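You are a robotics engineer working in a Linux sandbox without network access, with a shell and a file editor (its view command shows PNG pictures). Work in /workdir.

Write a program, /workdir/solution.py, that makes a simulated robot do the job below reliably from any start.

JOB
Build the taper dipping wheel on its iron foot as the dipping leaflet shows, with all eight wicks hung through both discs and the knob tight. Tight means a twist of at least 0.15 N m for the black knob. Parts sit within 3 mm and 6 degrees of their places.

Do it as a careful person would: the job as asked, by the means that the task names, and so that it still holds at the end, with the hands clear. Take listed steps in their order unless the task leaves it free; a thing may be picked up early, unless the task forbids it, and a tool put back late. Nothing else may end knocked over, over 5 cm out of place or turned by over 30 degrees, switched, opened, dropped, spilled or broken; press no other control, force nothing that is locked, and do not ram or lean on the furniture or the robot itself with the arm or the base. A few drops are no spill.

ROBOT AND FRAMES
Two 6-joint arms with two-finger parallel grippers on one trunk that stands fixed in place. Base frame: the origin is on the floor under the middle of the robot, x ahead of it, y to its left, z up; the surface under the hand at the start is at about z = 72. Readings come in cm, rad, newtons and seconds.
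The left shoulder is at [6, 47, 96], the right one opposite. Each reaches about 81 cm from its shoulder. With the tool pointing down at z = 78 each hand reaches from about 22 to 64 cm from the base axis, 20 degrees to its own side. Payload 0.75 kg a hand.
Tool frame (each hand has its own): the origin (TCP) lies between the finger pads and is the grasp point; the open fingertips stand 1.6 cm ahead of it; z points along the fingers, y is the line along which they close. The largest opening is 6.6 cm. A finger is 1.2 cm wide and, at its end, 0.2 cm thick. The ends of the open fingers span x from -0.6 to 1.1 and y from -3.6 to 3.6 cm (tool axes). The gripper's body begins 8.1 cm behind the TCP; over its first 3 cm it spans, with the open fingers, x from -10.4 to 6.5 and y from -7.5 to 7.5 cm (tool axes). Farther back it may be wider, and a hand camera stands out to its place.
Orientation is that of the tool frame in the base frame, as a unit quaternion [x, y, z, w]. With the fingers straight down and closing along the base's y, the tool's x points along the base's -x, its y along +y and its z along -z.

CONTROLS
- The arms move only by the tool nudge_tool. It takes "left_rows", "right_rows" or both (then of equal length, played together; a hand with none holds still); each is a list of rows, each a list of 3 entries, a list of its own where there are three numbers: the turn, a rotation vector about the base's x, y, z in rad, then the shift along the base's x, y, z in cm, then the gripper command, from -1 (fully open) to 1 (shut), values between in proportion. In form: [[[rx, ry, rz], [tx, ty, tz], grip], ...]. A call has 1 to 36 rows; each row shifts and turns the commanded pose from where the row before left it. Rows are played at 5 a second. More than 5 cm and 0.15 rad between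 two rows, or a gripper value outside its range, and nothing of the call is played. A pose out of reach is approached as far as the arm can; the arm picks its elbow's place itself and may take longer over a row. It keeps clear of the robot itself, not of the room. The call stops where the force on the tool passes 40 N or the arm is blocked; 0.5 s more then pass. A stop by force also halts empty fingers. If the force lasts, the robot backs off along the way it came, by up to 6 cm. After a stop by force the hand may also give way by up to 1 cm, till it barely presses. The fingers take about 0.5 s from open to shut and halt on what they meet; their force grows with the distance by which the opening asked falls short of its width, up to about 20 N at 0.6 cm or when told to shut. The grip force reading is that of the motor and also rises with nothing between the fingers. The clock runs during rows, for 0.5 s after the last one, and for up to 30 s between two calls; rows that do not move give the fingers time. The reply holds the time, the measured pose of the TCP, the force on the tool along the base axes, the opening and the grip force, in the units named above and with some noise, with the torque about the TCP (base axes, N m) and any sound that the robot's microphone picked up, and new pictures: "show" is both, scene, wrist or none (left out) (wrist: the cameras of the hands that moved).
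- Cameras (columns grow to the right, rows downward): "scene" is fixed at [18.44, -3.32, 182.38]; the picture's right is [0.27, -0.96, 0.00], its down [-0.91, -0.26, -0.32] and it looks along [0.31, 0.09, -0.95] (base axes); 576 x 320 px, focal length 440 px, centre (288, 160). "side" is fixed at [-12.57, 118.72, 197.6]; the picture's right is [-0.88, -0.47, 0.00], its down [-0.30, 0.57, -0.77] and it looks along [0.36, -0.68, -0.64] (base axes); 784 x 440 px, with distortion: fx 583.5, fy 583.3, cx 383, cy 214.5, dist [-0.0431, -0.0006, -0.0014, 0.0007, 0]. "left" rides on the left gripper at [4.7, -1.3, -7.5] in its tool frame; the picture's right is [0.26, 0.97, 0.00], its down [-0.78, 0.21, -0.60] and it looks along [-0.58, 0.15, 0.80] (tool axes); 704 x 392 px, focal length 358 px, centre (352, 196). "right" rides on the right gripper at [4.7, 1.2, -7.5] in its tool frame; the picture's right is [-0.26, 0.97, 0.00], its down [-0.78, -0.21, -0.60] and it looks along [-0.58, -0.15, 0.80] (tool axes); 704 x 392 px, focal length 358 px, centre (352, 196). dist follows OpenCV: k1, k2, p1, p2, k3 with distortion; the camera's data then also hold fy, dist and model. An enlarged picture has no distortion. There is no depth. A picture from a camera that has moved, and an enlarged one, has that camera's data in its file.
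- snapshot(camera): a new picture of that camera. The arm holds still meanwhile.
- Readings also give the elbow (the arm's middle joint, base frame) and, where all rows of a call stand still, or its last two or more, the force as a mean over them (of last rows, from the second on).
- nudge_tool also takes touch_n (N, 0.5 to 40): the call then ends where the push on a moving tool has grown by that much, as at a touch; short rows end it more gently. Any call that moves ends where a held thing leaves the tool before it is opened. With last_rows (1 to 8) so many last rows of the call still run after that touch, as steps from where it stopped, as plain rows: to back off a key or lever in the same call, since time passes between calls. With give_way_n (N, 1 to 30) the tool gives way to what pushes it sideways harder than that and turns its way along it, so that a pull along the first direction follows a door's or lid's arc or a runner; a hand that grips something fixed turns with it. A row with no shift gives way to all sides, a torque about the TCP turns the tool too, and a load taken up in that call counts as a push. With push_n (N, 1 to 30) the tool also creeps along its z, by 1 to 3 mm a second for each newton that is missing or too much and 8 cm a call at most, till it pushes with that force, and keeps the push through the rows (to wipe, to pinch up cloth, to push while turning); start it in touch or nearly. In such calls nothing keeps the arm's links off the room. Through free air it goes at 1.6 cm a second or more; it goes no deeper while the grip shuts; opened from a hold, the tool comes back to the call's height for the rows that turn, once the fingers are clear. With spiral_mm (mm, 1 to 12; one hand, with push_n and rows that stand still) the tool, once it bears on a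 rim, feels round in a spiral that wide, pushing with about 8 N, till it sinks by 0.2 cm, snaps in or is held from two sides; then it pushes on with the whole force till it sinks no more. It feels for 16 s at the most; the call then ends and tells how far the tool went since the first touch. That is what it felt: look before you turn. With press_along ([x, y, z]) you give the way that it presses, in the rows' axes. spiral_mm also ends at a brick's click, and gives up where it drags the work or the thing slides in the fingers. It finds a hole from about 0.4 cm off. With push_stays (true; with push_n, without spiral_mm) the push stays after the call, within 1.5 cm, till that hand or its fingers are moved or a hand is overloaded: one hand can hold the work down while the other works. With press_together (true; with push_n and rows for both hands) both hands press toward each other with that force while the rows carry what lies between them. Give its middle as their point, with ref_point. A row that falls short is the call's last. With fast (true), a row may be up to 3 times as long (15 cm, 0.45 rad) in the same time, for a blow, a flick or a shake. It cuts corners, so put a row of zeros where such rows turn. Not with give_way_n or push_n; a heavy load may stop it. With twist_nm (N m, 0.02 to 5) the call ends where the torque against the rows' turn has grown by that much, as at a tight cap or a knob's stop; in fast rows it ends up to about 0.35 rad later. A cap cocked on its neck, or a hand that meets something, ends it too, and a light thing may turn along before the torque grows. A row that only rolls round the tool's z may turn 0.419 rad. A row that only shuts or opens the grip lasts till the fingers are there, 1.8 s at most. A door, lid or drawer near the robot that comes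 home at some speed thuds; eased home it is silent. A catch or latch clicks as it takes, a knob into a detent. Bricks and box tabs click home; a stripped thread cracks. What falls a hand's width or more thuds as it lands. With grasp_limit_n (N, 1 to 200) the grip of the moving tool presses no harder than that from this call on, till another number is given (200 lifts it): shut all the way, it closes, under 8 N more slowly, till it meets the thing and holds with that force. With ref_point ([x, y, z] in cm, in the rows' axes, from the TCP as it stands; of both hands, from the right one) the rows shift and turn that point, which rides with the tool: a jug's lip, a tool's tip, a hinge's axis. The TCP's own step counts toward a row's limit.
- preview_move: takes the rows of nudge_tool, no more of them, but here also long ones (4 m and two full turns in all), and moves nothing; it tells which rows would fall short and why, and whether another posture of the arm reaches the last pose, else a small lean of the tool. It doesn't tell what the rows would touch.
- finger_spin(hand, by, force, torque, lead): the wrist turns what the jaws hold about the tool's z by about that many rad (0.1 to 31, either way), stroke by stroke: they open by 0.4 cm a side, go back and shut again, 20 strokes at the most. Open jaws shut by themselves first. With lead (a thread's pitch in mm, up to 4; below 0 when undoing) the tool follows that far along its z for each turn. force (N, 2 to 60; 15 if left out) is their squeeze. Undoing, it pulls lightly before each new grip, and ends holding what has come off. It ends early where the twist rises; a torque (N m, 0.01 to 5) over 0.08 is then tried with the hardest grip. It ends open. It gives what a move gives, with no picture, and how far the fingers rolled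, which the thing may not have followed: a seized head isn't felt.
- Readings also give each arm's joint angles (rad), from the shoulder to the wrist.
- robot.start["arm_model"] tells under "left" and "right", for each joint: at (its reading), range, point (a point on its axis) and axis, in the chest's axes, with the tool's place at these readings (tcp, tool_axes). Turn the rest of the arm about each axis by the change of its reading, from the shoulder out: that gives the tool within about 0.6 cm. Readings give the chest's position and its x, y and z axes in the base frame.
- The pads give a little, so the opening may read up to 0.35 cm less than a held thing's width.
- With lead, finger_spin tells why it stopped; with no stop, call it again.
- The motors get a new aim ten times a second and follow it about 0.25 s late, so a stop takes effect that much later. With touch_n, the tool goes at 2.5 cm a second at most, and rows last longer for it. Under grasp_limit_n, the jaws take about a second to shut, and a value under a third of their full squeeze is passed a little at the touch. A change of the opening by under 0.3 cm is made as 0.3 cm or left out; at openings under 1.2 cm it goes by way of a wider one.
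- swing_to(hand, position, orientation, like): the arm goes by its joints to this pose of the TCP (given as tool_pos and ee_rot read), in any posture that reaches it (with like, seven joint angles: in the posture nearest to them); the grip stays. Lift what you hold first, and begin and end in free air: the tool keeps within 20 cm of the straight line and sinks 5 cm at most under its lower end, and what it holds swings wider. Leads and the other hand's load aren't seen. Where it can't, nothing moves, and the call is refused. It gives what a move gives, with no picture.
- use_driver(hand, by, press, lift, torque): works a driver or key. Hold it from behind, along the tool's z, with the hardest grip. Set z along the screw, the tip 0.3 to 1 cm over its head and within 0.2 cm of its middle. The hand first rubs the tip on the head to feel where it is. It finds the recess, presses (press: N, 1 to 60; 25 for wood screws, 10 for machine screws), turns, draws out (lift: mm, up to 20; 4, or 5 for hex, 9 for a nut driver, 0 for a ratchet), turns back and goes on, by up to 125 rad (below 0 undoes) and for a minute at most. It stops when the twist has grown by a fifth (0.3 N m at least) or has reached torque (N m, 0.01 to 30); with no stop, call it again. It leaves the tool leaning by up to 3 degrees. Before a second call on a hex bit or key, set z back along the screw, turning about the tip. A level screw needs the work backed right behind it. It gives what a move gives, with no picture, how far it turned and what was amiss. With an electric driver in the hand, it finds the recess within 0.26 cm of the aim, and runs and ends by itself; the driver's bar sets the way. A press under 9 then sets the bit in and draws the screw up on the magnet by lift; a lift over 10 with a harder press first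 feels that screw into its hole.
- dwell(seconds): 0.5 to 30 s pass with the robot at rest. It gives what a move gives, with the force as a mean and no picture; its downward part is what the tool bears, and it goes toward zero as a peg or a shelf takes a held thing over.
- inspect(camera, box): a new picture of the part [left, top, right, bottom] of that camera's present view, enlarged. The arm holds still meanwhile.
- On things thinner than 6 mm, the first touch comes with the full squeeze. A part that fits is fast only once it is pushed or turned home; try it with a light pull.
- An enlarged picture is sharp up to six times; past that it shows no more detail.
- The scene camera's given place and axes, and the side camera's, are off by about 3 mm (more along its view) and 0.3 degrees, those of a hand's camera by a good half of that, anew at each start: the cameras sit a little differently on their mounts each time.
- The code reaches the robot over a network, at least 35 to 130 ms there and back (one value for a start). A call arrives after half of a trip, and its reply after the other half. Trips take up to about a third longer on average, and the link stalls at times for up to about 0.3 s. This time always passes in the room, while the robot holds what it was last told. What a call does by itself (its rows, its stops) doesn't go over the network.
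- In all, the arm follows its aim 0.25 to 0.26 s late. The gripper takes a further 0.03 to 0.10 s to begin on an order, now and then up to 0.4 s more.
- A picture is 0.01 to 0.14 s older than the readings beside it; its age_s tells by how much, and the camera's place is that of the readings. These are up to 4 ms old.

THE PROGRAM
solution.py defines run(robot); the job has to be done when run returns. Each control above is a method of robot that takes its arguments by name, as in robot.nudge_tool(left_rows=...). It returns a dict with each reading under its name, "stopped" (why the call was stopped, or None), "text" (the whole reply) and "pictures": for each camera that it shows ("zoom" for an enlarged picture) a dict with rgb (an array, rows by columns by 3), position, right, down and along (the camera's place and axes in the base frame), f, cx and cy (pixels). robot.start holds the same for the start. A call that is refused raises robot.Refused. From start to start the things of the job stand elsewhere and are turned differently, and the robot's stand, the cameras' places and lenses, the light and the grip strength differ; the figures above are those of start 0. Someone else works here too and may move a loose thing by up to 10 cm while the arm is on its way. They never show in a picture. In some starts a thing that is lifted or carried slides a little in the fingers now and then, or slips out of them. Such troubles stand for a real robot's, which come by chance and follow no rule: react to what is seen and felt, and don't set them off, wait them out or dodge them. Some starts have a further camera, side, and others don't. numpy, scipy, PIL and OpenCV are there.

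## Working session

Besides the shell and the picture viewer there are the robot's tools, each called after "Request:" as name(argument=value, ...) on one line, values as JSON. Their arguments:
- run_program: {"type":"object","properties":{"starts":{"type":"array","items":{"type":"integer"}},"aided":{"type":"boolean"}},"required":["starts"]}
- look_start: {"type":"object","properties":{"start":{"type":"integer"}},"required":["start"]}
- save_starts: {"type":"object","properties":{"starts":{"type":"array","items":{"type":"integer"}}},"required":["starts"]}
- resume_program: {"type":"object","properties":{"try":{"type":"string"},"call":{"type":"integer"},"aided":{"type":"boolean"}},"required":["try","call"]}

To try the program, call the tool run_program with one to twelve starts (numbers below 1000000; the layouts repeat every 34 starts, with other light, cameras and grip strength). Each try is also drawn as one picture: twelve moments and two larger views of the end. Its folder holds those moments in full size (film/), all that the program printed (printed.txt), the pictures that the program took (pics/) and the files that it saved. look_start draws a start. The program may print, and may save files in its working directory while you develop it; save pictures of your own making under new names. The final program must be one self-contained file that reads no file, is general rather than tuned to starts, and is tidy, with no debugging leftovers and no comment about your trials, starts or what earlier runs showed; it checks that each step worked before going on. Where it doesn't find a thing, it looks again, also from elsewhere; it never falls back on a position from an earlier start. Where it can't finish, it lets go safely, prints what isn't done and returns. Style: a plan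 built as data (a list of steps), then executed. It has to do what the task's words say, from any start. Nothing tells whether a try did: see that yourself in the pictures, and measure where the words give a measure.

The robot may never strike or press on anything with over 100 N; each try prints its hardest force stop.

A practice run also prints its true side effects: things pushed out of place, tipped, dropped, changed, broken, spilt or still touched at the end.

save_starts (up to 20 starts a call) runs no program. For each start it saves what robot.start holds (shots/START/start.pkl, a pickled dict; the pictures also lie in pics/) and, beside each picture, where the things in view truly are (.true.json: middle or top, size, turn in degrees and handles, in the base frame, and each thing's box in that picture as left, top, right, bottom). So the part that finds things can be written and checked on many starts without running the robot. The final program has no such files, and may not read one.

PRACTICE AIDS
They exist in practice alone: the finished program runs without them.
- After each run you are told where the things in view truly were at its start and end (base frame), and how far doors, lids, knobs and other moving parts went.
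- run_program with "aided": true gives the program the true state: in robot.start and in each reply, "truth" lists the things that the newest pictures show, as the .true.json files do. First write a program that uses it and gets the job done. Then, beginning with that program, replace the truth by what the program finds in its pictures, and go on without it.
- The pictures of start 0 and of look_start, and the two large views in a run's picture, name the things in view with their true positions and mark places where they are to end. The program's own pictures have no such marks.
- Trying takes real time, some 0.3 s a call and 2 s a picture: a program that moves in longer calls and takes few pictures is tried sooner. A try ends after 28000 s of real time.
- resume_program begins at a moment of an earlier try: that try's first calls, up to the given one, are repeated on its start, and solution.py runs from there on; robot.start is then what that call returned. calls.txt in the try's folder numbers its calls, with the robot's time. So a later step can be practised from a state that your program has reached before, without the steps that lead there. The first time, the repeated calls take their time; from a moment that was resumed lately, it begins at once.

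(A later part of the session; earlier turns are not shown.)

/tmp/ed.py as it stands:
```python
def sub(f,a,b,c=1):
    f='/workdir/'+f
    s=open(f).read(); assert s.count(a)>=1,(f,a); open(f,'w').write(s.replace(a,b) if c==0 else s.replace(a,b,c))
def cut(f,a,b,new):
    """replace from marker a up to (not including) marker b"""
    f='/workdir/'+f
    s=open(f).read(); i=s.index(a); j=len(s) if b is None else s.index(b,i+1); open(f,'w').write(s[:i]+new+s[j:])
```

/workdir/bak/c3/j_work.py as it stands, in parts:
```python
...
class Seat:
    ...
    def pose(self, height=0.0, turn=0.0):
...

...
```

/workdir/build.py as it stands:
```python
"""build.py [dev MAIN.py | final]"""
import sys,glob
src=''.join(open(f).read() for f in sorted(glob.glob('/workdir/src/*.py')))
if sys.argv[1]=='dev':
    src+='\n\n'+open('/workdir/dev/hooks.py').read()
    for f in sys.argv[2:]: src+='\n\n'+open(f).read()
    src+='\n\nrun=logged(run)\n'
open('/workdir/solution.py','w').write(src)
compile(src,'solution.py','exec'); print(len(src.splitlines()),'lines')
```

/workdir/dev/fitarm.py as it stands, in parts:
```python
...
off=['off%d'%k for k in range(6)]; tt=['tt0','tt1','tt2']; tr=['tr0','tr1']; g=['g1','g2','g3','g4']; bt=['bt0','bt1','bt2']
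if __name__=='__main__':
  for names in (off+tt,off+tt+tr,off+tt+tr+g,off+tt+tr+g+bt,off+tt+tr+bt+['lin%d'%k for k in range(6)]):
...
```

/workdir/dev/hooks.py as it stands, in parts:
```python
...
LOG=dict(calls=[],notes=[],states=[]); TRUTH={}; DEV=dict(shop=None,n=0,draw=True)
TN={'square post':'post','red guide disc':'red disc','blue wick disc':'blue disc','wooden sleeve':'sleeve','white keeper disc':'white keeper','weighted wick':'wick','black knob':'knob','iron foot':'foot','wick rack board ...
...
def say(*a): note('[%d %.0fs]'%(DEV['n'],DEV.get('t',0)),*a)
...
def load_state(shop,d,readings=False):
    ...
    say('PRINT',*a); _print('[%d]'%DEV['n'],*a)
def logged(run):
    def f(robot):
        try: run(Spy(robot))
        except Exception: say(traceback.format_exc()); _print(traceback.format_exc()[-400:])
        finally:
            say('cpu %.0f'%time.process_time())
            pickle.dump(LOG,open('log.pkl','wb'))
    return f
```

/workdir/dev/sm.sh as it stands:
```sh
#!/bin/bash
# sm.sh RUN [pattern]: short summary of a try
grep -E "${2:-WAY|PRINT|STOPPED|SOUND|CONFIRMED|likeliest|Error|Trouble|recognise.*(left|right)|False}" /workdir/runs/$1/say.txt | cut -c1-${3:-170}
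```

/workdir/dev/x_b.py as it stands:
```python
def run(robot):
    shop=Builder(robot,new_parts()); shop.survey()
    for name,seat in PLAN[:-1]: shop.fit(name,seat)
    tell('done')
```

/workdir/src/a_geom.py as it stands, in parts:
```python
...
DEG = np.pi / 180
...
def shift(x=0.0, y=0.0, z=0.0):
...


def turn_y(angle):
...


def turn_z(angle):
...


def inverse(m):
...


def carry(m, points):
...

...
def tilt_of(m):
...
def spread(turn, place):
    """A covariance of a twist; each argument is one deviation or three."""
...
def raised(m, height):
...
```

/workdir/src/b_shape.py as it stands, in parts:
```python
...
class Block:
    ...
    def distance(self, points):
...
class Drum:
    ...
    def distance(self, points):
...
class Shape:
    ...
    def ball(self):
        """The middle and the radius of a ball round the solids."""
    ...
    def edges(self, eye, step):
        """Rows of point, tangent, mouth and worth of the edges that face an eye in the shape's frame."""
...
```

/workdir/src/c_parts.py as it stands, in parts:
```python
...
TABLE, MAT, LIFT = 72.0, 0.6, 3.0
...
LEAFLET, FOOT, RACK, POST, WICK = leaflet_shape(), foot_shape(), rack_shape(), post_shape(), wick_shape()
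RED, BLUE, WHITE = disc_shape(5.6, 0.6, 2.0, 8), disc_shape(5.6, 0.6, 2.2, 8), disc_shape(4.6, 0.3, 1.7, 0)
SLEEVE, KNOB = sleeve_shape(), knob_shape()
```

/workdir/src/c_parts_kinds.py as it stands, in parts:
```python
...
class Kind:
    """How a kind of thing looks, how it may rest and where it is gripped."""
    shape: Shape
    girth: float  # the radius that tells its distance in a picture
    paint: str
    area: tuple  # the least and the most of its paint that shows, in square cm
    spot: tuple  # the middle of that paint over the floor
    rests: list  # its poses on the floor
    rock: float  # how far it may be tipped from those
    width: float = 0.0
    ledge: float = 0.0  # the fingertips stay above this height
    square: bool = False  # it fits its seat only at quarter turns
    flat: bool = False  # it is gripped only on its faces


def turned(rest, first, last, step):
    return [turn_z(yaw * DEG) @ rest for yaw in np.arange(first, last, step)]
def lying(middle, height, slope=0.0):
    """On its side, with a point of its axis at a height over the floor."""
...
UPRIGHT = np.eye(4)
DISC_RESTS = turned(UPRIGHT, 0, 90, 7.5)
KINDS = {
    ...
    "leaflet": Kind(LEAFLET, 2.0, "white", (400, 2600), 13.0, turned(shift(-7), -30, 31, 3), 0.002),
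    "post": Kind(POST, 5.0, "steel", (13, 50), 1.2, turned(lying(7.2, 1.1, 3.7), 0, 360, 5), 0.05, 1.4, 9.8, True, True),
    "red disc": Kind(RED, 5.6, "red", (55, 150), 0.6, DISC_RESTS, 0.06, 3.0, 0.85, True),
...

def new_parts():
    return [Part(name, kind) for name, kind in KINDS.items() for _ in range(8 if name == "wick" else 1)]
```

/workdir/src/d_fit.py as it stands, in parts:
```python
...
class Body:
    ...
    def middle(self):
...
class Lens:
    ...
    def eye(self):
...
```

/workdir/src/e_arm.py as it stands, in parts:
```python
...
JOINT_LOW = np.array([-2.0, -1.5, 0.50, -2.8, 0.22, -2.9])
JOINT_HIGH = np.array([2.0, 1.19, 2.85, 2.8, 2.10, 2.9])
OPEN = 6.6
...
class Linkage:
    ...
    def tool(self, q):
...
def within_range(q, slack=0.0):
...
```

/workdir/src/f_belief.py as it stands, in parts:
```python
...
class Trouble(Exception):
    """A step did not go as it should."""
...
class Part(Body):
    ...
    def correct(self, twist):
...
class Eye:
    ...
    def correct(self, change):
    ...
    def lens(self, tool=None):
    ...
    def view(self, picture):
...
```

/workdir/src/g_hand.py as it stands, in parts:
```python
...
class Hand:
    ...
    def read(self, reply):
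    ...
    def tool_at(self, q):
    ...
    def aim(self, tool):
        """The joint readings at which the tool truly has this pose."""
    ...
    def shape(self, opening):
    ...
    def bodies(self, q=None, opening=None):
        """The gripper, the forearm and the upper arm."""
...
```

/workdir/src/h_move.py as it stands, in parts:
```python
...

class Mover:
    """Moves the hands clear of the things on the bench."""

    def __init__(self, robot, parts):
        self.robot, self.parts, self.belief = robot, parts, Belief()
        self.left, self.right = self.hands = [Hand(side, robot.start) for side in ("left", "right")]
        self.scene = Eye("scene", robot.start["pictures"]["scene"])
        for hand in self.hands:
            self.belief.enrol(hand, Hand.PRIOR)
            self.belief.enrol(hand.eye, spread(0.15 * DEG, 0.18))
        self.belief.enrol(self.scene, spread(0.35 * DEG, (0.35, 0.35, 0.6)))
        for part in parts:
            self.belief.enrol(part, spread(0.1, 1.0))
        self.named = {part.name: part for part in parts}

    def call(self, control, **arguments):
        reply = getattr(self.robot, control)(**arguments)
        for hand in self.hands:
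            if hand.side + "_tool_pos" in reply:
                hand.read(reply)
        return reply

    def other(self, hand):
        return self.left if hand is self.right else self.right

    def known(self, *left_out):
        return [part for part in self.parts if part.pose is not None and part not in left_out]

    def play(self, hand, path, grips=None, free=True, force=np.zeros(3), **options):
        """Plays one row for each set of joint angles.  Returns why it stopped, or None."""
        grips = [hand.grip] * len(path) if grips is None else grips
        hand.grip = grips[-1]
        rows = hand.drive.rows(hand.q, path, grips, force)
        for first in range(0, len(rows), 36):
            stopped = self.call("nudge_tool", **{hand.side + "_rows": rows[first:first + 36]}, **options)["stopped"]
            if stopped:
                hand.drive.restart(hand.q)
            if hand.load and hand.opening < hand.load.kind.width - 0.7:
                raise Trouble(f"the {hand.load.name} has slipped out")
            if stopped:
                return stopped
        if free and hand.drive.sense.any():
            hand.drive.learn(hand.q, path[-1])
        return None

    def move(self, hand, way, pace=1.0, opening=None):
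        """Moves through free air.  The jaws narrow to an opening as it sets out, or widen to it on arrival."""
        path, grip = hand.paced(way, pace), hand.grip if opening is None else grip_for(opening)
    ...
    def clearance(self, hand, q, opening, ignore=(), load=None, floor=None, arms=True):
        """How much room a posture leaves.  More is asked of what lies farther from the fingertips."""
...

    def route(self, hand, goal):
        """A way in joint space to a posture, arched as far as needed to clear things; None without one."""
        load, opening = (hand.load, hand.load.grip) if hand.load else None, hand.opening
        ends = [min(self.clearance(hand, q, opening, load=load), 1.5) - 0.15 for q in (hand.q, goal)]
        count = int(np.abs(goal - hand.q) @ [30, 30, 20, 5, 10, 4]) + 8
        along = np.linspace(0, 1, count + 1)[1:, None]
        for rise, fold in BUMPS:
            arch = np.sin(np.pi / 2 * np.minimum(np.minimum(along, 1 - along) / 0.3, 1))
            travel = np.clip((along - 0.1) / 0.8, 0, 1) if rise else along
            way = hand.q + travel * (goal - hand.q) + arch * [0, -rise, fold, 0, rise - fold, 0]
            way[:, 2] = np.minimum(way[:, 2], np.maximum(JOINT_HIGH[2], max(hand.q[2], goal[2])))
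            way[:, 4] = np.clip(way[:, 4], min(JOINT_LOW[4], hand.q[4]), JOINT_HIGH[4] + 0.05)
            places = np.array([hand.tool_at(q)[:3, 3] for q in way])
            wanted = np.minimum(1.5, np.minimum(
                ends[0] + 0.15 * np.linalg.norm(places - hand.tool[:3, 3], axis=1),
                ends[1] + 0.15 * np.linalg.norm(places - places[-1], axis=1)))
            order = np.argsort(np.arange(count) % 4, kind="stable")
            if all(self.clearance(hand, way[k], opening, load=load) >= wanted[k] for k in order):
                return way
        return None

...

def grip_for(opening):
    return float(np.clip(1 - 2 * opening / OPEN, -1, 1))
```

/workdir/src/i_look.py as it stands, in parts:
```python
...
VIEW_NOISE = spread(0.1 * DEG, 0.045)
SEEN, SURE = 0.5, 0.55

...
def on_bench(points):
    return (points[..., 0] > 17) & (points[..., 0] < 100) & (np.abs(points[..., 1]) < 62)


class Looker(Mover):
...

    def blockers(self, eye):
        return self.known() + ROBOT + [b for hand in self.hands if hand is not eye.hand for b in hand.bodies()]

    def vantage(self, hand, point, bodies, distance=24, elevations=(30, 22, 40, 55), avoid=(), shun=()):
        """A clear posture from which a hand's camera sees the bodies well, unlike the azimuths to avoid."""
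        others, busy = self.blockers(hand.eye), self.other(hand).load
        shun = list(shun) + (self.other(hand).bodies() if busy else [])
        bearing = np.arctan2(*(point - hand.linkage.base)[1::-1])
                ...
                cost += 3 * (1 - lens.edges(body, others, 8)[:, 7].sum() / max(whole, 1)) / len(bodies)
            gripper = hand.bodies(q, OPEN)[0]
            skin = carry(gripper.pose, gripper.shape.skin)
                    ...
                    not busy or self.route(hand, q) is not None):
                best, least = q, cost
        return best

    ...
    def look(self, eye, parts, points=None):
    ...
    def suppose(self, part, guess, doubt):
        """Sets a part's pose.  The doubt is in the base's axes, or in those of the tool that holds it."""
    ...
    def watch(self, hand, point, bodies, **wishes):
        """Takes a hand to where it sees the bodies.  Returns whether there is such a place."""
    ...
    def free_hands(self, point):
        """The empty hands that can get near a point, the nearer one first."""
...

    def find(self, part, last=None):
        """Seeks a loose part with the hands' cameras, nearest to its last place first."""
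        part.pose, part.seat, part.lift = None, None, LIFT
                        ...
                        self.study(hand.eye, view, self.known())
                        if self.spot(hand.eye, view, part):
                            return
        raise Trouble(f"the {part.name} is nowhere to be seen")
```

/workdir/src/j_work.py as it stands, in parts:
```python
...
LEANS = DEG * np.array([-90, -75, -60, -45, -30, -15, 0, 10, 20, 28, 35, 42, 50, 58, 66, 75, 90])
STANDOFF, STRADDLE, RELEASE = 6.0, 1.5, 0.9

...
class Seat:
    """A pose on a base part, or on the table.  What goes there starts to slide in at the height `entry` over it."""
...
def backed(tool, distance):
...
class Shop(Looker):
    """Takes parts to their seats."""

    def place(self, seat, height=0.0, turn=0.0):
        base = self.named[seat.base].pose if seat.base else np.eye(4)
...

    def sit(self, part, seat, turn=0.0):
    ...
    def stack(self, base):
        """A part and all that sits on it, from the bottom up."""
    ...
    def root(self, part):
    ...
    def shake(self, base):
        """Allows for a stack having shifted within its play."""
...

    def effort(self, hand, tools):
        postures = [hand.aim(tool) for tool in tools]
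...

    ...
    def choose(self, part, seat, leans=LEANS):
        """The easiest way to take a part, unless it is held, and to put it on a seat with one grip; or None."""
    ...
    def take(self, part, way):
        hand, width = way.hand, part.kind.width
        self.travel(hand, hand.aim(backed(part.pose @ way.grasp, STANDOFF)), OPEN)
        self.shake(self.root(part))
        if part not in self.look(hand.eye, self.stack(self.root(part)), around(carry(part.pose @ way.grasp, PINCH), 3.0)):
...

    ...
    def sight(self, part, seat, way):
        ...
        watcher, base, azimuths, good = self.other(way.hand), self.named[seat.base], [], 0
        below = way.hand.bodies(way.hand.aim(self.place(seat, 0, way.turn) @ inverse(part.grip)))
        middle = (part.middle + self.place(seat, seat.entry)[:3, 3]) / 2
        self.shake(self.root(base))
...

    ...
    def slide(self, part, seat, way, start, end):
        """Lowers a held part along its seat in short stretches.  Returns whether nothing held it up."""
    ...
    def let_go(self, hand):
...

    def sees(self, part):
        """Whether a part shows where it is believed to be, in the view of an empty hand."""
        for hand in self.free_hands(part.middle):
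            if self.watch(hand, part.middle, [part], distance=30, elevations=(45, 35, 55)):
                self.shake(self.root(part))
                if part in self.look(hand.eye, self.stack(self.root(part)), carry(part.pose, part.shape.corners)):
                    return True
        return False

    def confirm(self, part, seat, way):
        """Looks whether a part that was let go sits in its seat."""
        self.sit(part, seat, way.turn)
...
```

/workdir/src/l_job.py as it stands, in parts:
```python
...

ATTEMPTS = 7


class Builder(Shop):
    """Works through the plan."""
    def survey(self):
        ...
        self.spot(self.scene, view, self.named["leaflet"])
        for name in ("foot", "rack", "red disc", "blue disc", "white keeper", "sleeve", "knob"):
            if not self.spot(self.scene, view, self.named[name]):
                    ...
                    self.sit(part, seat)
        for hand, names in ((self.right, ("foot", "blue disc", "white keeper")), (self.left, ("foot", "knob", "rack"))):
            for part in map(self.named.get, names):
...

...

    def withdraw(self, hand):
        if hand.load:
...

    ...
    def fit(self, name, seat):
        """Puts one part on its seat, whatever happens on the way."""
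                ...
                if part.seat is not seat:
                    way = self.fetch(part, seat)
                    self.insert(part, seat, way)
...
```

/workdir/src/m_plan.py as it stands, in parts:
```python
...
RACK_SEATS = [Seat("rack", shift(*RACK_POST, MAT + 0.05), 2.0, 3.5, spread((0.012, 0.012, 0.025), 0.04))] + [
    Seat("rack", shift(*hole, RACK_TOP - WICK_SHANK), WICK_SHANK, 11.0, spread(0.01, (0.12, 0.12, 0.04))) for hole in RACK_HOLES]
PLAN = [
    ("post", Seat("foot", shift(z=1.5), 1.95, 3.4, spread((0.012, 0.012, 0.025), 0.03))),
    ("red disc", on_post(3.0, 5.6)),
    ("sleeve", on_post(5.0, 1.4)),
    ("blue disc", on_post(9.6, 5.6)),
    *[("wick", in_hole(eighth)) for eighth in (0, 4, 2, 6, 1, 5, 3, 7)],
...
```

View /workdir/runs/012_start1/film.png

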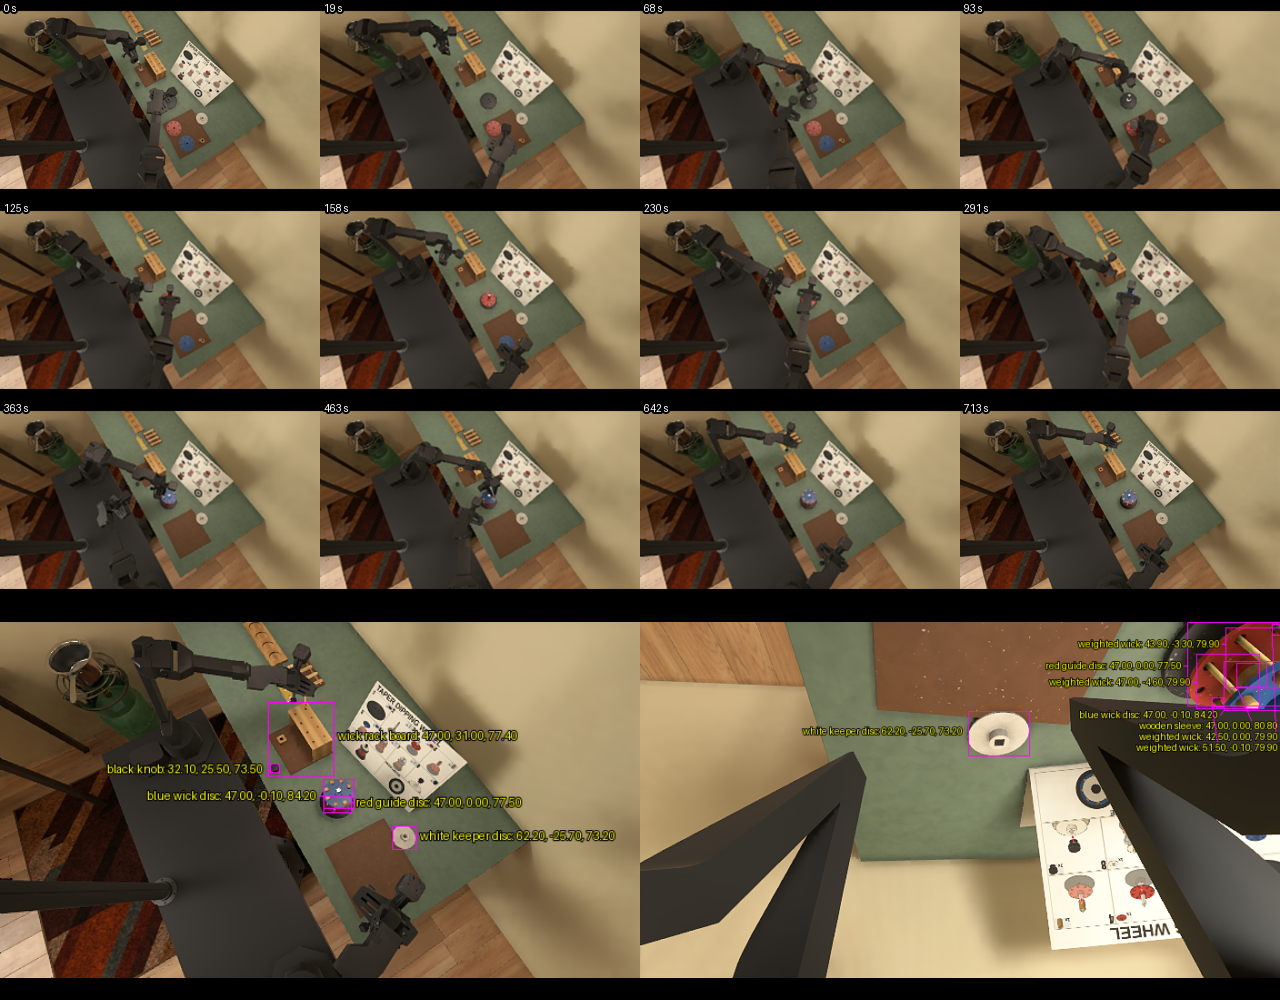

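```bash
cd /workdir && python3 - <<'E'
exec(open('/tmp/ed.py').read())
f='src/h_move.py'
cut(f,"BUMPS = ","class Mover",'''ARCHES = [(0, 0), (0.08, 0), (0.16, 0), (0.16, 0.2), (0.26, 0.1), (0.3, 0.35), (0.4, 0.2)]
STRIDES = np.array([30, 30, 20, 6, 12, 6])
ROOM = 1.3


def steps(start, goal, least=1):
    """Postures about 2 cm apart on the straight way in joint space, without the start."""
    return np.linspace(start, goal, int(np.abs(goal - start) @ STRIDES) + least + 1)[1:]


def detour(start, goal, clear):
    """A way of clear postures, found by growing a tree from each end till they meet; None without one."""
    chance, trees = np.random.default_rng(0), ([[start]], [[goal]])
    for k in range(400):
        target = start + chance.random() * (goal - start) + chance.normal(0, [0.2, 0.25, 0.3, 0.35, 0.35, 0.4])
        target, tips = np.clip(target, JOINT_LOW, JOINT_HIGH), {}
        for side in (k % 2, 1 - k % 2):
            branch = min(trees[side], key=lambda nodes: np.abs(nodes[-1] - target) @ STRIDES)
            grown = list(itertools.takewhile(clear, steps(branch[-1], target)))
            if not grown:
                break
            tips[side], target = branch + grown[-1:], grown[-1]
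            trees[side].append(tips[side])
        if len(tips) == 2 and np.allclose(tips[0][-1], tips[1][-1]):
            nodes, way = tips[0][1:] + tips[1][-2::-1], [start]
            while nodes:
                far = next((n for n in range(len(nodes) - 1, 0, -1) if all(map(clear, steps(way[-1], nodes[n])))), 0)
                way, nodes = way + list(steps(way[-1], nodes[far])), nodes[far + 1:]
            return np.array(way[1:])
    return None


''')
cut(f,"    def route(","def grip_for",'''    def route(self, hand, goal, thorough=True):
        """A way in joint space to a posture, arched or bent as needed to clear things; None without one."""
        load = (hand.load, hand.load.grip) if hand.load else None
        ends = [(hand.tool_at(q)[:3, 3], self.clearance(hand, q, hand.opening, load=load) - 0.15) for q in (hand.q, goal)]

        def clear(q):
            place = hand.tool_at(q)[:3, 3]
            wanted = min([ROOM] + [room + 0.15 * np.linalg.norm(place - end) for end, room in ends])
            return self.clearance(hand, q, hand.opening, load=load) >= wanted

        along = np.linspace(0, 1, len(steps(hand.q, goal, 8)) + 1)[1:, None]
        for rise, fold in ARCHES:
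            arch = np.sin(np.pi / 2 * np.minimum(np.minimum(along, 1 - along) / 0.3, 1))
            travel = np.clip((along - 0.1) / 0.8, 0, 1) if rise else along
            way = hand.q + travel * (goal - hand.q) + arch * [0, -rise, fold, 0, rise - fold, 0]
            way = np.clip(way, np.minimum(JOINT_LOW, np.minimum(hand.q, goal)), np.maximum(JOINT_HIGH, np.maximum(hand.q, goal)))
            if all(clear(q) for first in range(4) for q in way[first::4]):
                return way
        return detour(hand.q, goal, clear) if thorough else None

    def make_room(self, hand, postures):
        """Sends the other hand away if it is near any of these postures."""
        idle = self.other(hand)
        if not idle.load and min(apart(hand.bodies(q, OPEN)[:2], idle.bodies()) for q in postures) < 4:
            self.park(idle)

    def travel(self, hand, goal, opening=None):
        """Takes a hand to a posture; the other one gives way if it has to."""
        self.make_room(hand, [goal])
        way, pace = self.route(hand, goal, False), 0.8 if hand.load else 1.0
        if way is None and not self.other(hand).load:
            self.park(self.other(hand))
            way = self.route(hand, goal, False)
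        if way is None:
            way, pace = self.route(hand, goal), 0.5
        if way is None:
            raise Trouble(f"there is no clear way for the {hand.side} hand")
        self.move(hand, way, pace, opening)

    def park(self, hand):
        sign = hand.linkage.sign
        rest = hand.aim(shift(36, -36 * sign, TABLE + 32) @ turn_z(0.35 * sign) @ turn_y(np.pi - 0.3))
        if np.abs(rest - hand.q).max() > 0.05:
            way = self.route(hand, rest)
            if way is None:
                raise Trouble(f"the {hand.side} hand has no clear way back")
            self.move(hand, way, 0.8)


def apart(bodies, others):
    return min(b.shape.distance(carry(inverse(b.pose) @ a.pose, a.shape.skin)).min() for a in bodies for b in others)


''')
f='src/i_look.py'
cut(f,"            gripper = hand.bodies(q, OPEN)[0]","                best, least = q, cost",'''            if (cost < least and self.clearance(hand, q, OPEN, arms=False) > 1.0
                    and (not shun or apart(hand.bodies(q, OPEN)[:2], shun) > 4.2)
                    and (not busy or self.route(hand, q, False) is not None)):
''')
sub(f,"SEEN, SURE = 0.5, 0.55","SEEN, SURE = 0.5, 0.58")
sub(f,"(points[..., 0] < 100) & (np.abs(points[..., 1]) < 62)","(points[..., 0] < 100) & (np.abs(points[..., 1] + 5) < 57)")
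sub(f,'''    def find(self, part, last=None):
        """Seeks a loose part with the hands' cameras, nearest to its last place first."""''','''    def sees(self, part):
        """Whether a part shows where it is believed to be, in the view of an empty hand."""
        for hand in self.free_hands(part.middle):
            if self.watch(hand, part.middle, [part], distance=30, elevations=(45, 35, 55)):
                self.shake(self.root(part))
                if part in self.look(hand.eye, self.stack(self.root(part)), carry(part.pose, part.shape.corners)):
                    return True
        return False

    def find(self, part, last=None):
        """Seeks a loose part with the hands' cameras, nearest to its last place first."""''')
sub(f,'''                        if self.spot(hand.eye, view, part):
                            return
''','''                        if self.spot(hand.eye, view, part) and self.sees(part):
                            return
                        part.pose = None
''')
f='src/j_work.py'
s=open('/workdir/'+f).read()
i=s.index("    def place("); j=s.index("    def effort("); moved=s[i:j]
cut(f,"    def place(","    def effort(","")
cut(f,"    def sees(","    def confirm(","")
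sub('src/i_look.py','''    def blockers(''',moved+'''    def blockers(''')
sub(f,'''        self.travel(hand, hand.aim(backed(part.pose @ way.grasp, STANDOFF)), OPEN)
''','''        self.make_room(hand, [hand.aim(raised(part.pose @ way.grasp, height)) for height in (0, part.lift)])
        self.travel(hand, hand.aim(backed(part.pose @ way.grasp, STANDOFF)), OPEN)
''')
sub(f,'''        below = way.hand.bodies(way.hand.aim(self.place(seat, 0, way.turn) @ inverse(part.grip)))
''','''        seated = self.place(seat, 0, way.turn) @ inverse(part.grip)
        below = [body for tool in (seated, backed(seated, STANDOFF)) for body in way.hand.bodies(way.hand.aim(tool))]
''')
sub(f,"STANDOFF, STRADDLE","ALL_LEANS = DEG * np.arange(-150, 151, 15)\nSTANDOFF, STRADDLE")
f='src/l_job.py'
cut(f,"        for hand, names in","    def withdraw(",'''        for hand in self.hands:
            if self.watch(hand, self.named["foot"].middle, [self.named["foot"]], distance=36, elevations=(55, 45, 65)):
                self.look(hand.eye, [self.named["foot"]])
                self.study(hand.eye, self.picture(hand.eye), [p for p in self.known() if p.name != "wick"])
        for part in map(self.named.get, LOOSE[1:]):
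            if not self.sees(part):
                self.find(part)

    def direct(self, part, seat):
        """The way that takes a part to its seat with one grip.  The bore of a lying sleeve is not known well enough."""
        if part.kind.flip is not None and not part.holder and tilt_of(part.pose) > 0.5:
            return None
        return self.choose(part, seat)

    def stand(self, part, seat):
        """A bare place on the table, with the way to it, from which the part can go on to its seat."""
        handy = np.array([36, np.clip(part.middle[1], -20, 12), TABLE])
        spots = []
        for spot in sorted(self.bare_spots(part.shape.ball[1]), key=lambda spot: np.linalg.norm(spot - handy)):
            if len(spots) < 4 and all(np.linalg.norm(spot - other) > 6 for other in spots):
                spots.append(spot)
        for rest, spot in itertools.product(part.kind.stands, spots):
            stand, now = Seat(None, shift(*spot) @ rest, 0.0, LIFT), (part.pose, part.holder)
            part.pose, part.holder = stand.pose, None
            onward = apart([part], self.known(part)) > 1.5 and self.direct(part, seat)
            part.pose, part.holder = now
            way = onward and self.choose(part, stand, ALL_LEANS)
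            if way:
                return stand, way
        return None, None

    def restage(self, part, seat):
        """Puts a part down where it can be gripped better."""
        stand, way = self.stand(part, seat)
        if not way and not part.holder and part.kind.flip is not None:
            self.suppose(part, part.pose @ part.kind.flip, spread(0.03, 0.2))
            stand, way = self.stand(part, seat)
        if not way:
            raise Trouble(f"no grip takes the {part.name} to its seat")
        if not part.holder:
            self.take(part, way)
        self.travel(way.hand, way.hand.aim(self.place(stand, stand.hover, way.turn) @ inverse(part.grip)))
        self.slide(part, stand, way, stand.hover, 0.05)
        self.let_go(way.hand)
        self.find(part, part.middle)

    def fetch(self, part, seat, afresh):
        """Gets a part into a hand that can put it on its seat."""
        way = None if afresh else self.direct(part, seat)
        for _ in range(2):
            if not way:
                self.restage(part, seat)
                way = self.direct(part, seat)
        if not way:
            raise Trouble(f"no grip takes the {part.name} to its seat")
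        if not part.holder:
            self.take(part, way)
        return way

''')
sub(f,'''for name in ("foot", "rack", "red disc", "blue disc", "white keeper", "sleeve", "knob"):''','for name in LOOSE:')
sub(f,"ATTEMPTS = 7\n",'ATTEMPTS = 8\nLOOSE = ("foot", "rack", "red disc", "blue disc", "white keeper", "sleeve", "knob")\n')
sub(f,"way = self.fetch(part, seat)","way = self.fetch(part, seat, afresh=part.holder and attempt % 2 == 0)")
f='src/c_parts_kinds.py'
sub(f,'''    flat: bool = False  # it is gripped only on its faces
''','''    flat: bool = False  # it is gripped only on its faces
    stands: list = None  # the poses in which it may be put down
    flip: np.ndarray = None  # turns it end over end, if its ends are alike
''')
cut(f,'    "post": Kind(','def new_parts','''    "post": Kind(POST, 5.0, "steel", (13, 50), 1.2, turned(LYING_POST, 0, 360, 5), 0.05, 1.4, 9.8, True, True,
                 turned(LYING_POST, 0, 360, 45)),
    "red disc": Kind(RED, 5.6, "red", (55, 150), 0.6, DISC_RESTS, 0.06, 3.0, 0.85, True, stands=[UPRIGHT]),
    "blue disc": Kind(BLUE, 5.6, "blue", (55, 150), 0.6, DISC_RESTS, 0.06, 3.0, 0.9, True, stands=[UPRIGHT]),
    "white keeper": Kind(WHITE, 4.6, "white", (35, 100), 0.4, DISC_RESTS, 0.06, 3.0, 0.55, True, stands=[UPRIGHT]),
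    "sleeve": Kind(SLEEVE, 1.4, "wood", (3, 32), 2.0, turned(UPRIGHT, 0, 90, 15) + turned(lying(2.3, 1.4), 0, 180, 10),
                   0.03, 2.8, 2.0, True, stands=[UPRIGHT], flip=shift(z=4.6) @ turn_y(np.pi)),
    "knob": Kind(KNOB, 1.4, "black", (4.5, 22), 1.8, [UPRIGHT, lying(1.5, 1.5, 90)] + turned(LYING_KNOB, 0, 360, 12),
                 0.04, 3.4, 1.4, stands=[UPRIGHT] + turned(LYING_KNOB, 0, 360, 45)),
    "wick": Kind(WICK, 1.5, "wood", (3, 20), 0.5, turned(LYING_WICK, 0, 360, 5), 0.04, 1.48, 9.25,
                 stands=turned(LYING_WICK, 0, 360, 45)),
}


''')
sub(f,"DISC_RESTS =","LYING_POST, LYING_KNOB, LYING_WICK = lying(7.2, 1.1, -3.7), lying(1.8, 1.65), lying(5.8, 0.57, -2.6)\nDISC_RESTS =")
sub(f,"lying(7.2, 1.1, -3.7)","lying(7.2, 1.1, 3.7)")
E
cat > dev/mock.py <<'E'
"""kinematic mock: planning only.  python3 dev/mock.py START [variant]"""
exec(open('/workdir/dev/replay.py').read())
import time,traceback,json
def layout(start):
    T={}
    for f in sorted(glob.glob('/workdir/shots/%d/pics/*.true.json'%start)):
        d=json.load(open(f)); d=d['things'] if isinstance(d,dict) and 'things' in d else d
        for t in d:
            if t['name'] in TN or 'leaflet' in t['name']: T[TN.get(t['name'],'leaflet')]=t
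    return T
class MockRobot:
    def __init__(s,start):
        s.start=pickle.load(open('/workdir/shots/%d/start.pkl'%start,'rb')); s.r={k:v for k,v in s.start.items() if k.startswith(('left','right'))}; s.n=0; s.rows=0
class Mock(Builder):
    def play(s,hand,path,grips=None,free=True,**k):
        grips=[hand.grip]*len(path) if grips is None else grips; hand.grip=grips[-1]; s.robot.n+=1; s.robot.rows+=len(path)
        for q in path:
            if not within_range(q,0.06): s.out.append('RANGE%s'%q.round(2)); break
        if len(path)>1 and np.abs(np.diff(path,axis=0)).max()>.35: s.out.append('JUMP')
        gap=min(apart(hand.bodies(q)[:2],s.other(hand).bodies()) for q in path[::2])
        if gap<1.5: s.out.append('ARMS%.1f'%gap)
        hand.q=np.array(path[-1]); hand.opening=(1-hand.grip)*OPEN/2 if hand.grip<.99 else s.target.kind.width-.12; hand.reading=hand.linkage.tool(hand.q); hand.correct(np.zeros(12))
    def picture(s,eye,*a,**k): s.robot.n+=1; return eye.lens()
    def study(s,eye,view,parts):
        others=s.blockers(eye); return [p for p in parts if view.edges(p,others)[:,7].sum()*4>15]
    def doubt(s,*a): return 0
    def likeliest(s,*a): return False
    def bare_spots(s,r):
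        f=s.named['foot'].pose[:3,3]; return np.array([[x,y,72.] for x in np.arange(20+r,80,2.) for y in np.arange(f[1]-10+r,f[1]+19-r,2.) if np.hypot(x-f[0],y-f[1])>8+r])
    def find(s,part,last=None): s.out.append('staged')
    def recover(s,*a): raise RuntimeError('recover')
    def take(s,part,way):
        s.target=part; s.out.append('%s%.0f'%(way.hand.side[0],180-tilt_of(way.grasp)/DEG)+('d%.1f'%way.drop if way.drop>.2 else '')); Builder.take(s,part,way)
    def park(s,hand): s.parks+=1; Builder.park(s,hand)
_det=detour
def detour(*a):
    t=time.time(); w=_det(*a); SHOP.out.append('RRT%s%.0fs'%('' if w is not None else '-fail',time.time()-t)); return w
def make(start):
    global SHOP
    SHOP=s=Mock(MockRobot(start),new_parts()); s.out=[]; s.parks=0; T=layout(start); P=s.named
    f=T.get('foot'); r=T.get('rack')
    if f is None: f=dict(centre=[r['centre'][0],r['centre'][1]-31,0])
    if r is None: r=dict(centre=[f['centre'][0],f['centre'][1]+31,0],yaw=-90)
    P['foot'].pose=shift(*f['centre'][:2],72); P['rack'].pose=shift(*r['centre'][:2],72)@turn_z((r['yaw']+90)*DEG)
    l=T.get('leaflet'); P['leaflet'].pose=shift(*l['centre'][:2],72)@turn_z((l['yaw']+90)*DEG)@shift(-7.4) if l else shift(f['centre'][0]+22,f['centre'][1]+2,72)
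    for n,h,d in (('red disc',1,(-7,-19)),('blue disc',1.1,(-5,-35)),('white keeper',.85,(14,-26)),('sleeve',2.3,(6,-38)),('knob',1.5,(-14,27))):
        t=T.get(n) or dict(centre=[f['centre'][0]+d[0],f['centre'][1]+d[1],72.6+h],yaw=0)
        P[n].pose=shift(*t['centre'])@turn_z(t['yaw']*DEG)@turn_y(np.pi/2 if (t.get('tilt') or 0)>45 else 0)@shift(z=-h)
    for part,seat in zip([p for p in s.parts if p.name in('post','wick')],RACK_SEATS): part.home=seat; s.sit(part,seat)
    return s
def go(start,edit=None):
    s=make(start); t=time.time()
    if edit: edit(s)
    try:
        for h in s.hands: s.park(h)
        for name,seat in PLAN: s.out.append('|'+name[:2]); s.fit(name,seat)
    except Exception as e: s.out.append('FAIL '+(traceback.format_exc()[-600:] if str(e)!='recover' else ''))
    return '%2d %s calls %d parks %d rows %d cpu %.0f'%(start,' '.join(s.out),s.robot.n,s.parks,s.robot.rows,time.time()-t)
def print(*a): SHOP.out.append('<%s>'%a[0])
if __name__=='__main__':
    import multiprocessing as mp
    for line in mp.Pool(os.cpu_count()).imap(go,[int(a) for a in sys.argv[1:]] or range(20)): sys.stdout.write(line+'\n'); sys.stdout.flush()
E
nproc; head -c 500 shots/0/pics/000_scene.true.json; echo; export OMP_NUM_THREADS=1 OPENBLAS_NUM_THREADS=1; time python3 dev/mock.py 0 1 4 7
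```

```text
2
{"time_s": 0.0, "things": [{"name": "square post", "centre": [41.0, 36.0, 79.9], "size": [2.8, 2.8, 14.5], "yaw": -90.0, "tilt": 0, "foot_top_z": [72.6, 87.1], "box": [145, 154, 167, 176]}, {"name": "red guide disc", "centre": [41.5, -18.3, 73.6], "size": [11.2, 11.2, 2.0], "yaw": -83.0, "tilt": 0, "foot_top_z": [72.6, 74.6], "box": [364, 204, 391, 239]}, {"name": "blue wick disc", "centre": [46.8, -34.1, 73.7], "size": [11.2, 11.2, 2.2], "yaw": 151.0, "tilt": 0, "foot_top_z": [72.6, 74.8], "box
 0 |po l28 |re r28 |sl r60 staged l28 |bl r28 |wi l20 |wi l42 |wi l20 |wi l42 |wi l20 |wi l35 RRT1s |wi l28 |wi l28 |wh r28 |kn l35 calls 305 parks 12 rows 2291 cpu 66
 1 |po l28 |re r28 |sl r28 |bl r28 |wi l42 |wi l20 |wi l42 |wi l20 |wi l35 RRT1s |wi l20 |wi l28 |wi l28 |wh r28 |kn l35 calls 293 parks 11 rows 2187 cpu 43
 4 |po l28 |re r28 |sl r28 |bl r28 |wi l42 |wi l20 |wi l20 |wi l42 |wi l28 |wi l28 |wi l20 |wi l35 RRT1s |wh r28 |kn l35 calls 294 parks 12 rows 2163 cpu 39
 7 |po l58 |re r42 |sl r42 |bl r42 |wi l35 |wi l66 |wi l35 |wi l66d1.6 |wi l35 |wi l50d0.8 |wi l42 |wi l42 |wh r50 |kn l50 calls 291 parks 9 rows 2048 cpu 47
real	1m53.946s
user	3m14.897s
sys	0m0.199s
```

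```bash
cd /workdir
cp /tmp/ed.py dev/ed.py; python3 - <<'E'
exec(open('/tmp/ed.py').read())
f='dev/hooks.py'
sub(f,"def logged(run):",'''def resumed(robot,run,n):
    log=pickle.load(open('/workdir/runs/%s/log.pkl'%run,'rb'))
    class F: start=dict(log['start'],pictures={k:dict(p,rgb=np.zeros((320,576,3) if k=='scene' else (392,704,3))) for k,p in log['start']['pictures'].items()})
    shop=Builder(F,new_parts()); load_state(shop,[s for s in log['states'] if s['n']==n][-1],True); shop.robot=robot; DEV['n']=n; DEV['n0']=n; LOG['start']=log['start']; LOG['n0']=n
    return shop
_play=Shop.play
def _p(s,hand,*a,**k):
    r=_play(s,hand,*a,**k); p=hand.load
    if p and p.name in TRUTH:
        m=carry(p.pose,[0,0,{'wick':5.25,'knob':1.5}[p.name]]) if p.name in('wick','knob') else p.middle
        t=min(TRUTH[p.name],key=lambda t:np.linalg.norm(m-t['centre'])); e=np.r_[m-t['centre'],((t.get('tilt') or 0)-tilt_of(p.pose)/DEG)/10]
        old=DEV.get('held')
        if old and old[0] is p and np.abs(e-old[1]).max()>.3: say('INHAND',p.name,(e-old[1]).round(2))
        DEV['held']=(p,e)
    return r
Shop.play=_p
def logged(run):''')
sub('src/c_parts_kinds.py',"0.04, 3.4, 1.4, stands","0.04, 3.4, 1.5, stands")
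E
python3 build.py dev dev/x_b.py
```

```text
1997 lines
```

Request:
run_program(starts=[0,4,7,12], aided=true)

```text
start 0: the program ran to its end; ended at 596 s after 311 calls; force stops 0; side effects: none; picture: runs/013_start0/film.png
truly, at the start (base frame, cm): square post middle [41.0, 36.0, 79.9], turned -90.0 degrees; red guide disc middle [41.5, -18.3, 73.6], turned -83.0 degrees; blue wick disc middle [46.8, -34.1, 73.7], turned 151.0 degrees; wooden sleeve middle [61.6, -39.9, 73.4], turned -164.0 degrees; white keeper disc middle [57.8, -15.8, 73.4], turned -162.0 degrees; weighted wick middle [50.0, 38.5, 79.0], turned 0.0 degrees; weighted wick middle [50.0, 33.5, 79.0], turned 0.0 degrees; weighted wick middle [50.0, 28.5, 79.0], turned 0.0 degrees; weighted wick middle [50.0, 23.5, 79.0], turned 0.0 degrees; weighted wick middle [55.0, 38.5, 79.0], turned 0.0 degrees; weighted wick middle [55.0, 33.5, 79.0], turned 0.0 degrees; weighted wick middle [55.0, 28.5, 79.0], turned 0.0 degrees; weighted wick middle [55.0, 23.5, 79.0], turned 0.0 degrees; black knob middle [33.7, 27.2, 73.5], turned -94.0 degrees; wick rack board middle [47.0, 31.0, 77.4], turned -90.0 degrees; iron foot middle [47.0, 0.0, 73.7], turned -90.0 degrees
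truly, at the end (base frame, cm): square post middle [47.0, 0.0, 80.8], turned -90.0 degrees; red guide disc middle [47.0, 0.0, 77.5], turned -1.0 degrees; blue wick disc middle [47.0, 0.0, 84.2], turned -91.0 degrees; wooden sleeve middle [47.0, 0.0, 80.8], turned 89.0 degrees; white keeper disc middle [57.8, -15.8, 73.4], turned -162.0 degrees; weighted wick middle [50.0, 38.5, 79.0], turned 0.0 degrees; weighted wick middle [47.0, -4.4, 79.9], turned 106.0 degrees; weighted wick middle [51.6, -0.1, 79.9], turned 44.0 degrees; weighted wick middle [42.5, 0.1, 79.9], turned -31.0 degrees; weighted wick middle [55.0, 38.5, 79.0], turned 0.0 degrees; weighted wick middle [55.0, 33.5, 79.0], turned 0.0 degrees; weighted wick middle [55.0, 28.5, 79.0], turned 0.0 degrees; weighted wick middle [55.0, 23.5, 79.0], turned 0.0 degrees; black knob middle [33.7, 27.2, 73.5], turned -94.0 degrees; wick rack board middle [47.0, 31.0, 77.4], turned -90.0 degrees; iron foot middle [47.0, 0.0, 73.7], turned -90.0 degrees
[79] sleeve: the sleeve is not where it was
[235] wick: the wick is not where it was
[245] wick: the wick is not where it was
[257] wick: the wick is not where it was
[267] wick: the wick is not where it was
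[279] wick: the wick is not where it was
[289] wick: the wick is not where it was
[301] wick: the wick is not where it was
[311] wick: the wick is not where it was
 (most recent call last):
  File "solution.py", line 1983, in f
    try: run(Spy(robot))
         ~~~^^^^^^^^^^^^
  File "solution.py", line 1993, in run
    for name,seat in PLAN[:-1]: shop.fit(name,seat)
                                ~~~~~~~~^^^^^^^^^^^
  File "solution.py", line 1823, in fit
    raise Trouble(f"the {name} could not be fitted")
<run_path>.Trouble: the wick could not be fitted

start 4: the program ran to its end; ended at 854 s after 410 calls; force stops 0; side effects: none; picture: runs/013_start4/film.png
truly, at the start (base frame, cm): square post middle [40.6, 35.4, 79.9], turned -89.0 degrees; red guide disc middle [40.4, -17.3, 73.6], turned -91.0 degrees; blue wick disc middle [35.3, -34.1, 73.7], turned -140.0 degrees; wooden sleeve middle [54.0, -37.5, 74.9], turned 24.0 degrees; white keeper disc middle [58.6, -26.1, 73.4], turned 108.0 degrees; weighted wick middle [49.6, 38.1, 79.0], turned 1.0 degrees; weighted wick middle [49.7, 33.1, 79.0], turned 1.0 degrees; weighted wick middle [49.7, 28.1, 79.0], turned 1.0 degrees; weighted wick middle [49.8, 23.1, 79.0], turned 1.0 degrees; weighted wick middle [54.6, 38.2, 79.0], turned 1.0 degrees; weighted wick middle [54.7, 33.2, 79.0], turned 1.0 degrees; weighted wick middle [54.7, 28.2, 79.0], turned 1.0 degrees; weighted wick middle [54.8, 23.2, 79.0], turned 1.0 degrees; black knob middle [44.5, 27.7, 74.1], turned 37.0 degrees; iron foot middle [47.0, 0.0, 73.7], turned -90.0 degrees; wick rack board middle [46.7, 30.5, 77.4], turned -89.0 degrees
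truly, at the end (base frame, cm): square post middle [47.0, 0.0, 80.8], turned 180.0 degrees; red guide disc middle [47.0, 0.0, 77.5], turned 0.0 degrees; blue wick disc middle [47.0, 0.0, 84.2], turned 0.0 degrees; wooden sleeve middle [47.0, 0.0, 80.8], turned 1.0 degrees; white keeper disc middle [47.0, 0.0, 86.1], turned 89.0 degrees; weighted wick middle [47.0, 4.4, 79.9], turned -30.0 degrees; weighted wick middle [47.0, -4.4, 79.9], turned -89.0 degrees; weighted wick middle [51.4, 0.1, 79.9], turned -150.0 degrees; weighted wick middle [42.5, 0.0, 79.9], turned -14.0 degrees; weighted wick middle [43.7, 3.1, 79.9], turned -31.0 degrees; weighted wick middle [50.2, -3.2, 79.9], turned -70.0 degrees; weighted wick middle [50.2, 3.1, 79.9], turned -51.0 degrees; weighted wick middle [43.7, -3.1, 79.9], turned -30.0 degrees; black knob middle [44.6, 27.7, 74.1], turned 37.0 degrees; iron foot middle [47.0, 0.0, 73.7], turned -90.0 degrees; disc board middle [47.1, -24.6, 72.3], turned -91.0 degrees
[102] post: the post does not go in
[410] done

start 7: the program ran to its end; ended at 750 s after 388 calls; force stops 0; side effects: none; picture: runs/013_start7/film.png
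truly, at the start (base frame, cm): square post middle [49.9, 35.2, 79.9], turned -93.0 degrees; red guide disc middle [49.7, -15.3, 73.6], turned 101.0 degrees; blue wick disc middle [57.8, -41.6, 73.5], turned -24.0 degrees; wooden sleeve middle [59.4, -27.4, 74.9], turned 70.0 degrees; white keeper disc middle [72.6, -25.4, 73.2], turned -76.0 degrees; weighted wick middle [59.0, 37.2, 79.0], turned -3.0 degrees; weighted wick middle [58.7, 32.2, 79.0], turned -3.0 degrees; weighted wick middle [58.4, 27.2, 79.0], turned -3.0 degrees; weighted wick middle [58.1, 22.2, 79.0], turned -3.0 degrees; weighted wick middle [64.0, 36.9, 79.0], turned -3.0 degrees; weighted wick middle [63.7, 31.9, 79.0], turned -3.0 degrees; weighted wick middle [63.4, 26.9, 79.0], turned -3.0 degrees; weighted wick middle [63.1, 22.0, 79.0], turned -3.0 degrees; black knob middle [39.4, 26.4, 73.5], turned 93.0 degrees; wick rack board middle [55.6, 29.9, 77.4], turned -93.0 degrees; iron foot middle [57.0, 0.0, 73.7], turned -90.0 degrees
truly, at the end (base frame, cm): square post middle [57.0, 0.0, 80.8], turned 179.0 degrees; red guide disc middle [57.0, 0.0, 77.5], turned 179.0 degrees; blue wick disc middle [57.0, 0.0, 84.2], turned 89.0 degrees; wooden sleeve middle [57.0, 0.0, 80.8], turned -1.0 degrees; white keeper disc middle [57.0, 0.0, 86.1], turned -1.0 degrees; weighted wick middle [57.2, 4.6, 79.9], turned 13.0 degrees; weighted wick middle [57.0, -4.4, 79.9], turned -75.0 degrees; weighted wick middle [61.5, 0.0, 79.9], turned -134.0 degrees; weighted wick middle [52.5, 0.0, 79.9], turned 17.0 degrees; weighted wick middle [53.9, 3.2, 79.9], turned -74.0 degrees; weighted wick middle [60.1, -3.2, 79.9], turned 28.0 degrees; weighted wick middle [60.4, 3.1, 79.9], turned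 -48.0 degrees; weighted wick middle [53.8, -3.1, 79.9], turned -1.0 degrees; black knob middle [39.4, 26.4, 73.5], turned 93.0 degrees; iron foot middle [57.0, 0.0, 73.7], turned -90.0 degrees; disc board middle [56.4, -24.7, 72.3], turned -86.0 degrees
[152] blue disc: the blue disc does not go in
[388] done

start 12: the program ran to its end; ended at 691 s after 347 calls; force stops 0; side effects: none; picture: runs/013_start12/film.png
truly, at the start (base frame, cm): square post middle [36.0, 36.0, 79.9], turned -90.0 degrees; red guide disc middle [39.9, -17.8, 73.6], turned 33.0 degrees; blue wick disc middle [39.9, -42.2, 73.5], turned 163.0 degrees; wooden sleeve middle [41.0, -28.4, 74.9], turned 164.0 degrees; white keeper disc middle [65.5, -19.5, 72.9], turned 180.0 degrees; weighted wick middle [45.0, 38.5, 79.0], turned 0.0 degrees; weighted wick middle [45.0, 33.5, 79.0], turned 0.0 degrees; weighted wick middle [45.0, 28.5, 79.0], turned 0.0 degrees; weighted wick middle [45.0, 23.5, 79.0], turned 0.0 degrees; weighted wick middle [50.0, 38.5, 79.0], turned 0.0 degrees; black knob middle [27.4, 22.1, 73.6], turned 92.0 degrees; wick rack board middle [42.0, 31.0, 77.4], turned -90.0 degrees; sticky-footed wick middle [50.0, 55.1, 75.7], turned 0.0 degrees; wick plate middle [50.0, 62.0, 72.2], turned -90.0 degrees; iron foot middle [42.0, 0.0, 73.7], turned -90.0 degrees; drilled craft stick middle [62.0, 54.8, 73.5], turned -90.0 degrees
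truly, at the end (base frame, cm): square post middle [42.0, 0.0, 80.8], turned -89.0 degrees; red guide disc middle [42.0, 0.0, 77.5], turned 1.0 degrees; blue wick disc middle [42.0, 0.0, 84.2], turned -88.0 degrees; wooden sleeve middle [42.0, 0.0, 80.8], turned -89.0 degrees; white keeper disc middle [42.0, 0.1, 86.1], turned -179.0 degrees; weighted wick middle [41.8, 4.5, 79.9], turned -12.0 degrees; weighted wick middle [42.0, -4.4, 79.9], turned 17.0 degrees; weighted wick middle [46.5, 0.1, 79.9], turned -16.0 degrees; weighted wick middle [37.5, -0.1, 79.9], turned -14.0 degrees; weighted wick middle [38.7, 3.2, 79.9], turned -30.0 degrees; weighted wick middle [45.3, -2.9, 79.9], turned 15.0 degrees; black knob middle [27.4, 22.1, 73.6], turned 92.0 degrees; iron foot middle [42.0, 0.0, 73.7], turned -90.0 degrees; disc board middle [37.7, -25.1, 72.3], turned -88.0 degrees; wick rack board middle [42.0, 31.0, 77.4], turned -90.0 degrees; dipping leaflet middle [78.8, 10.3, 85.3], turned -104.0 degrees
[347] done
```

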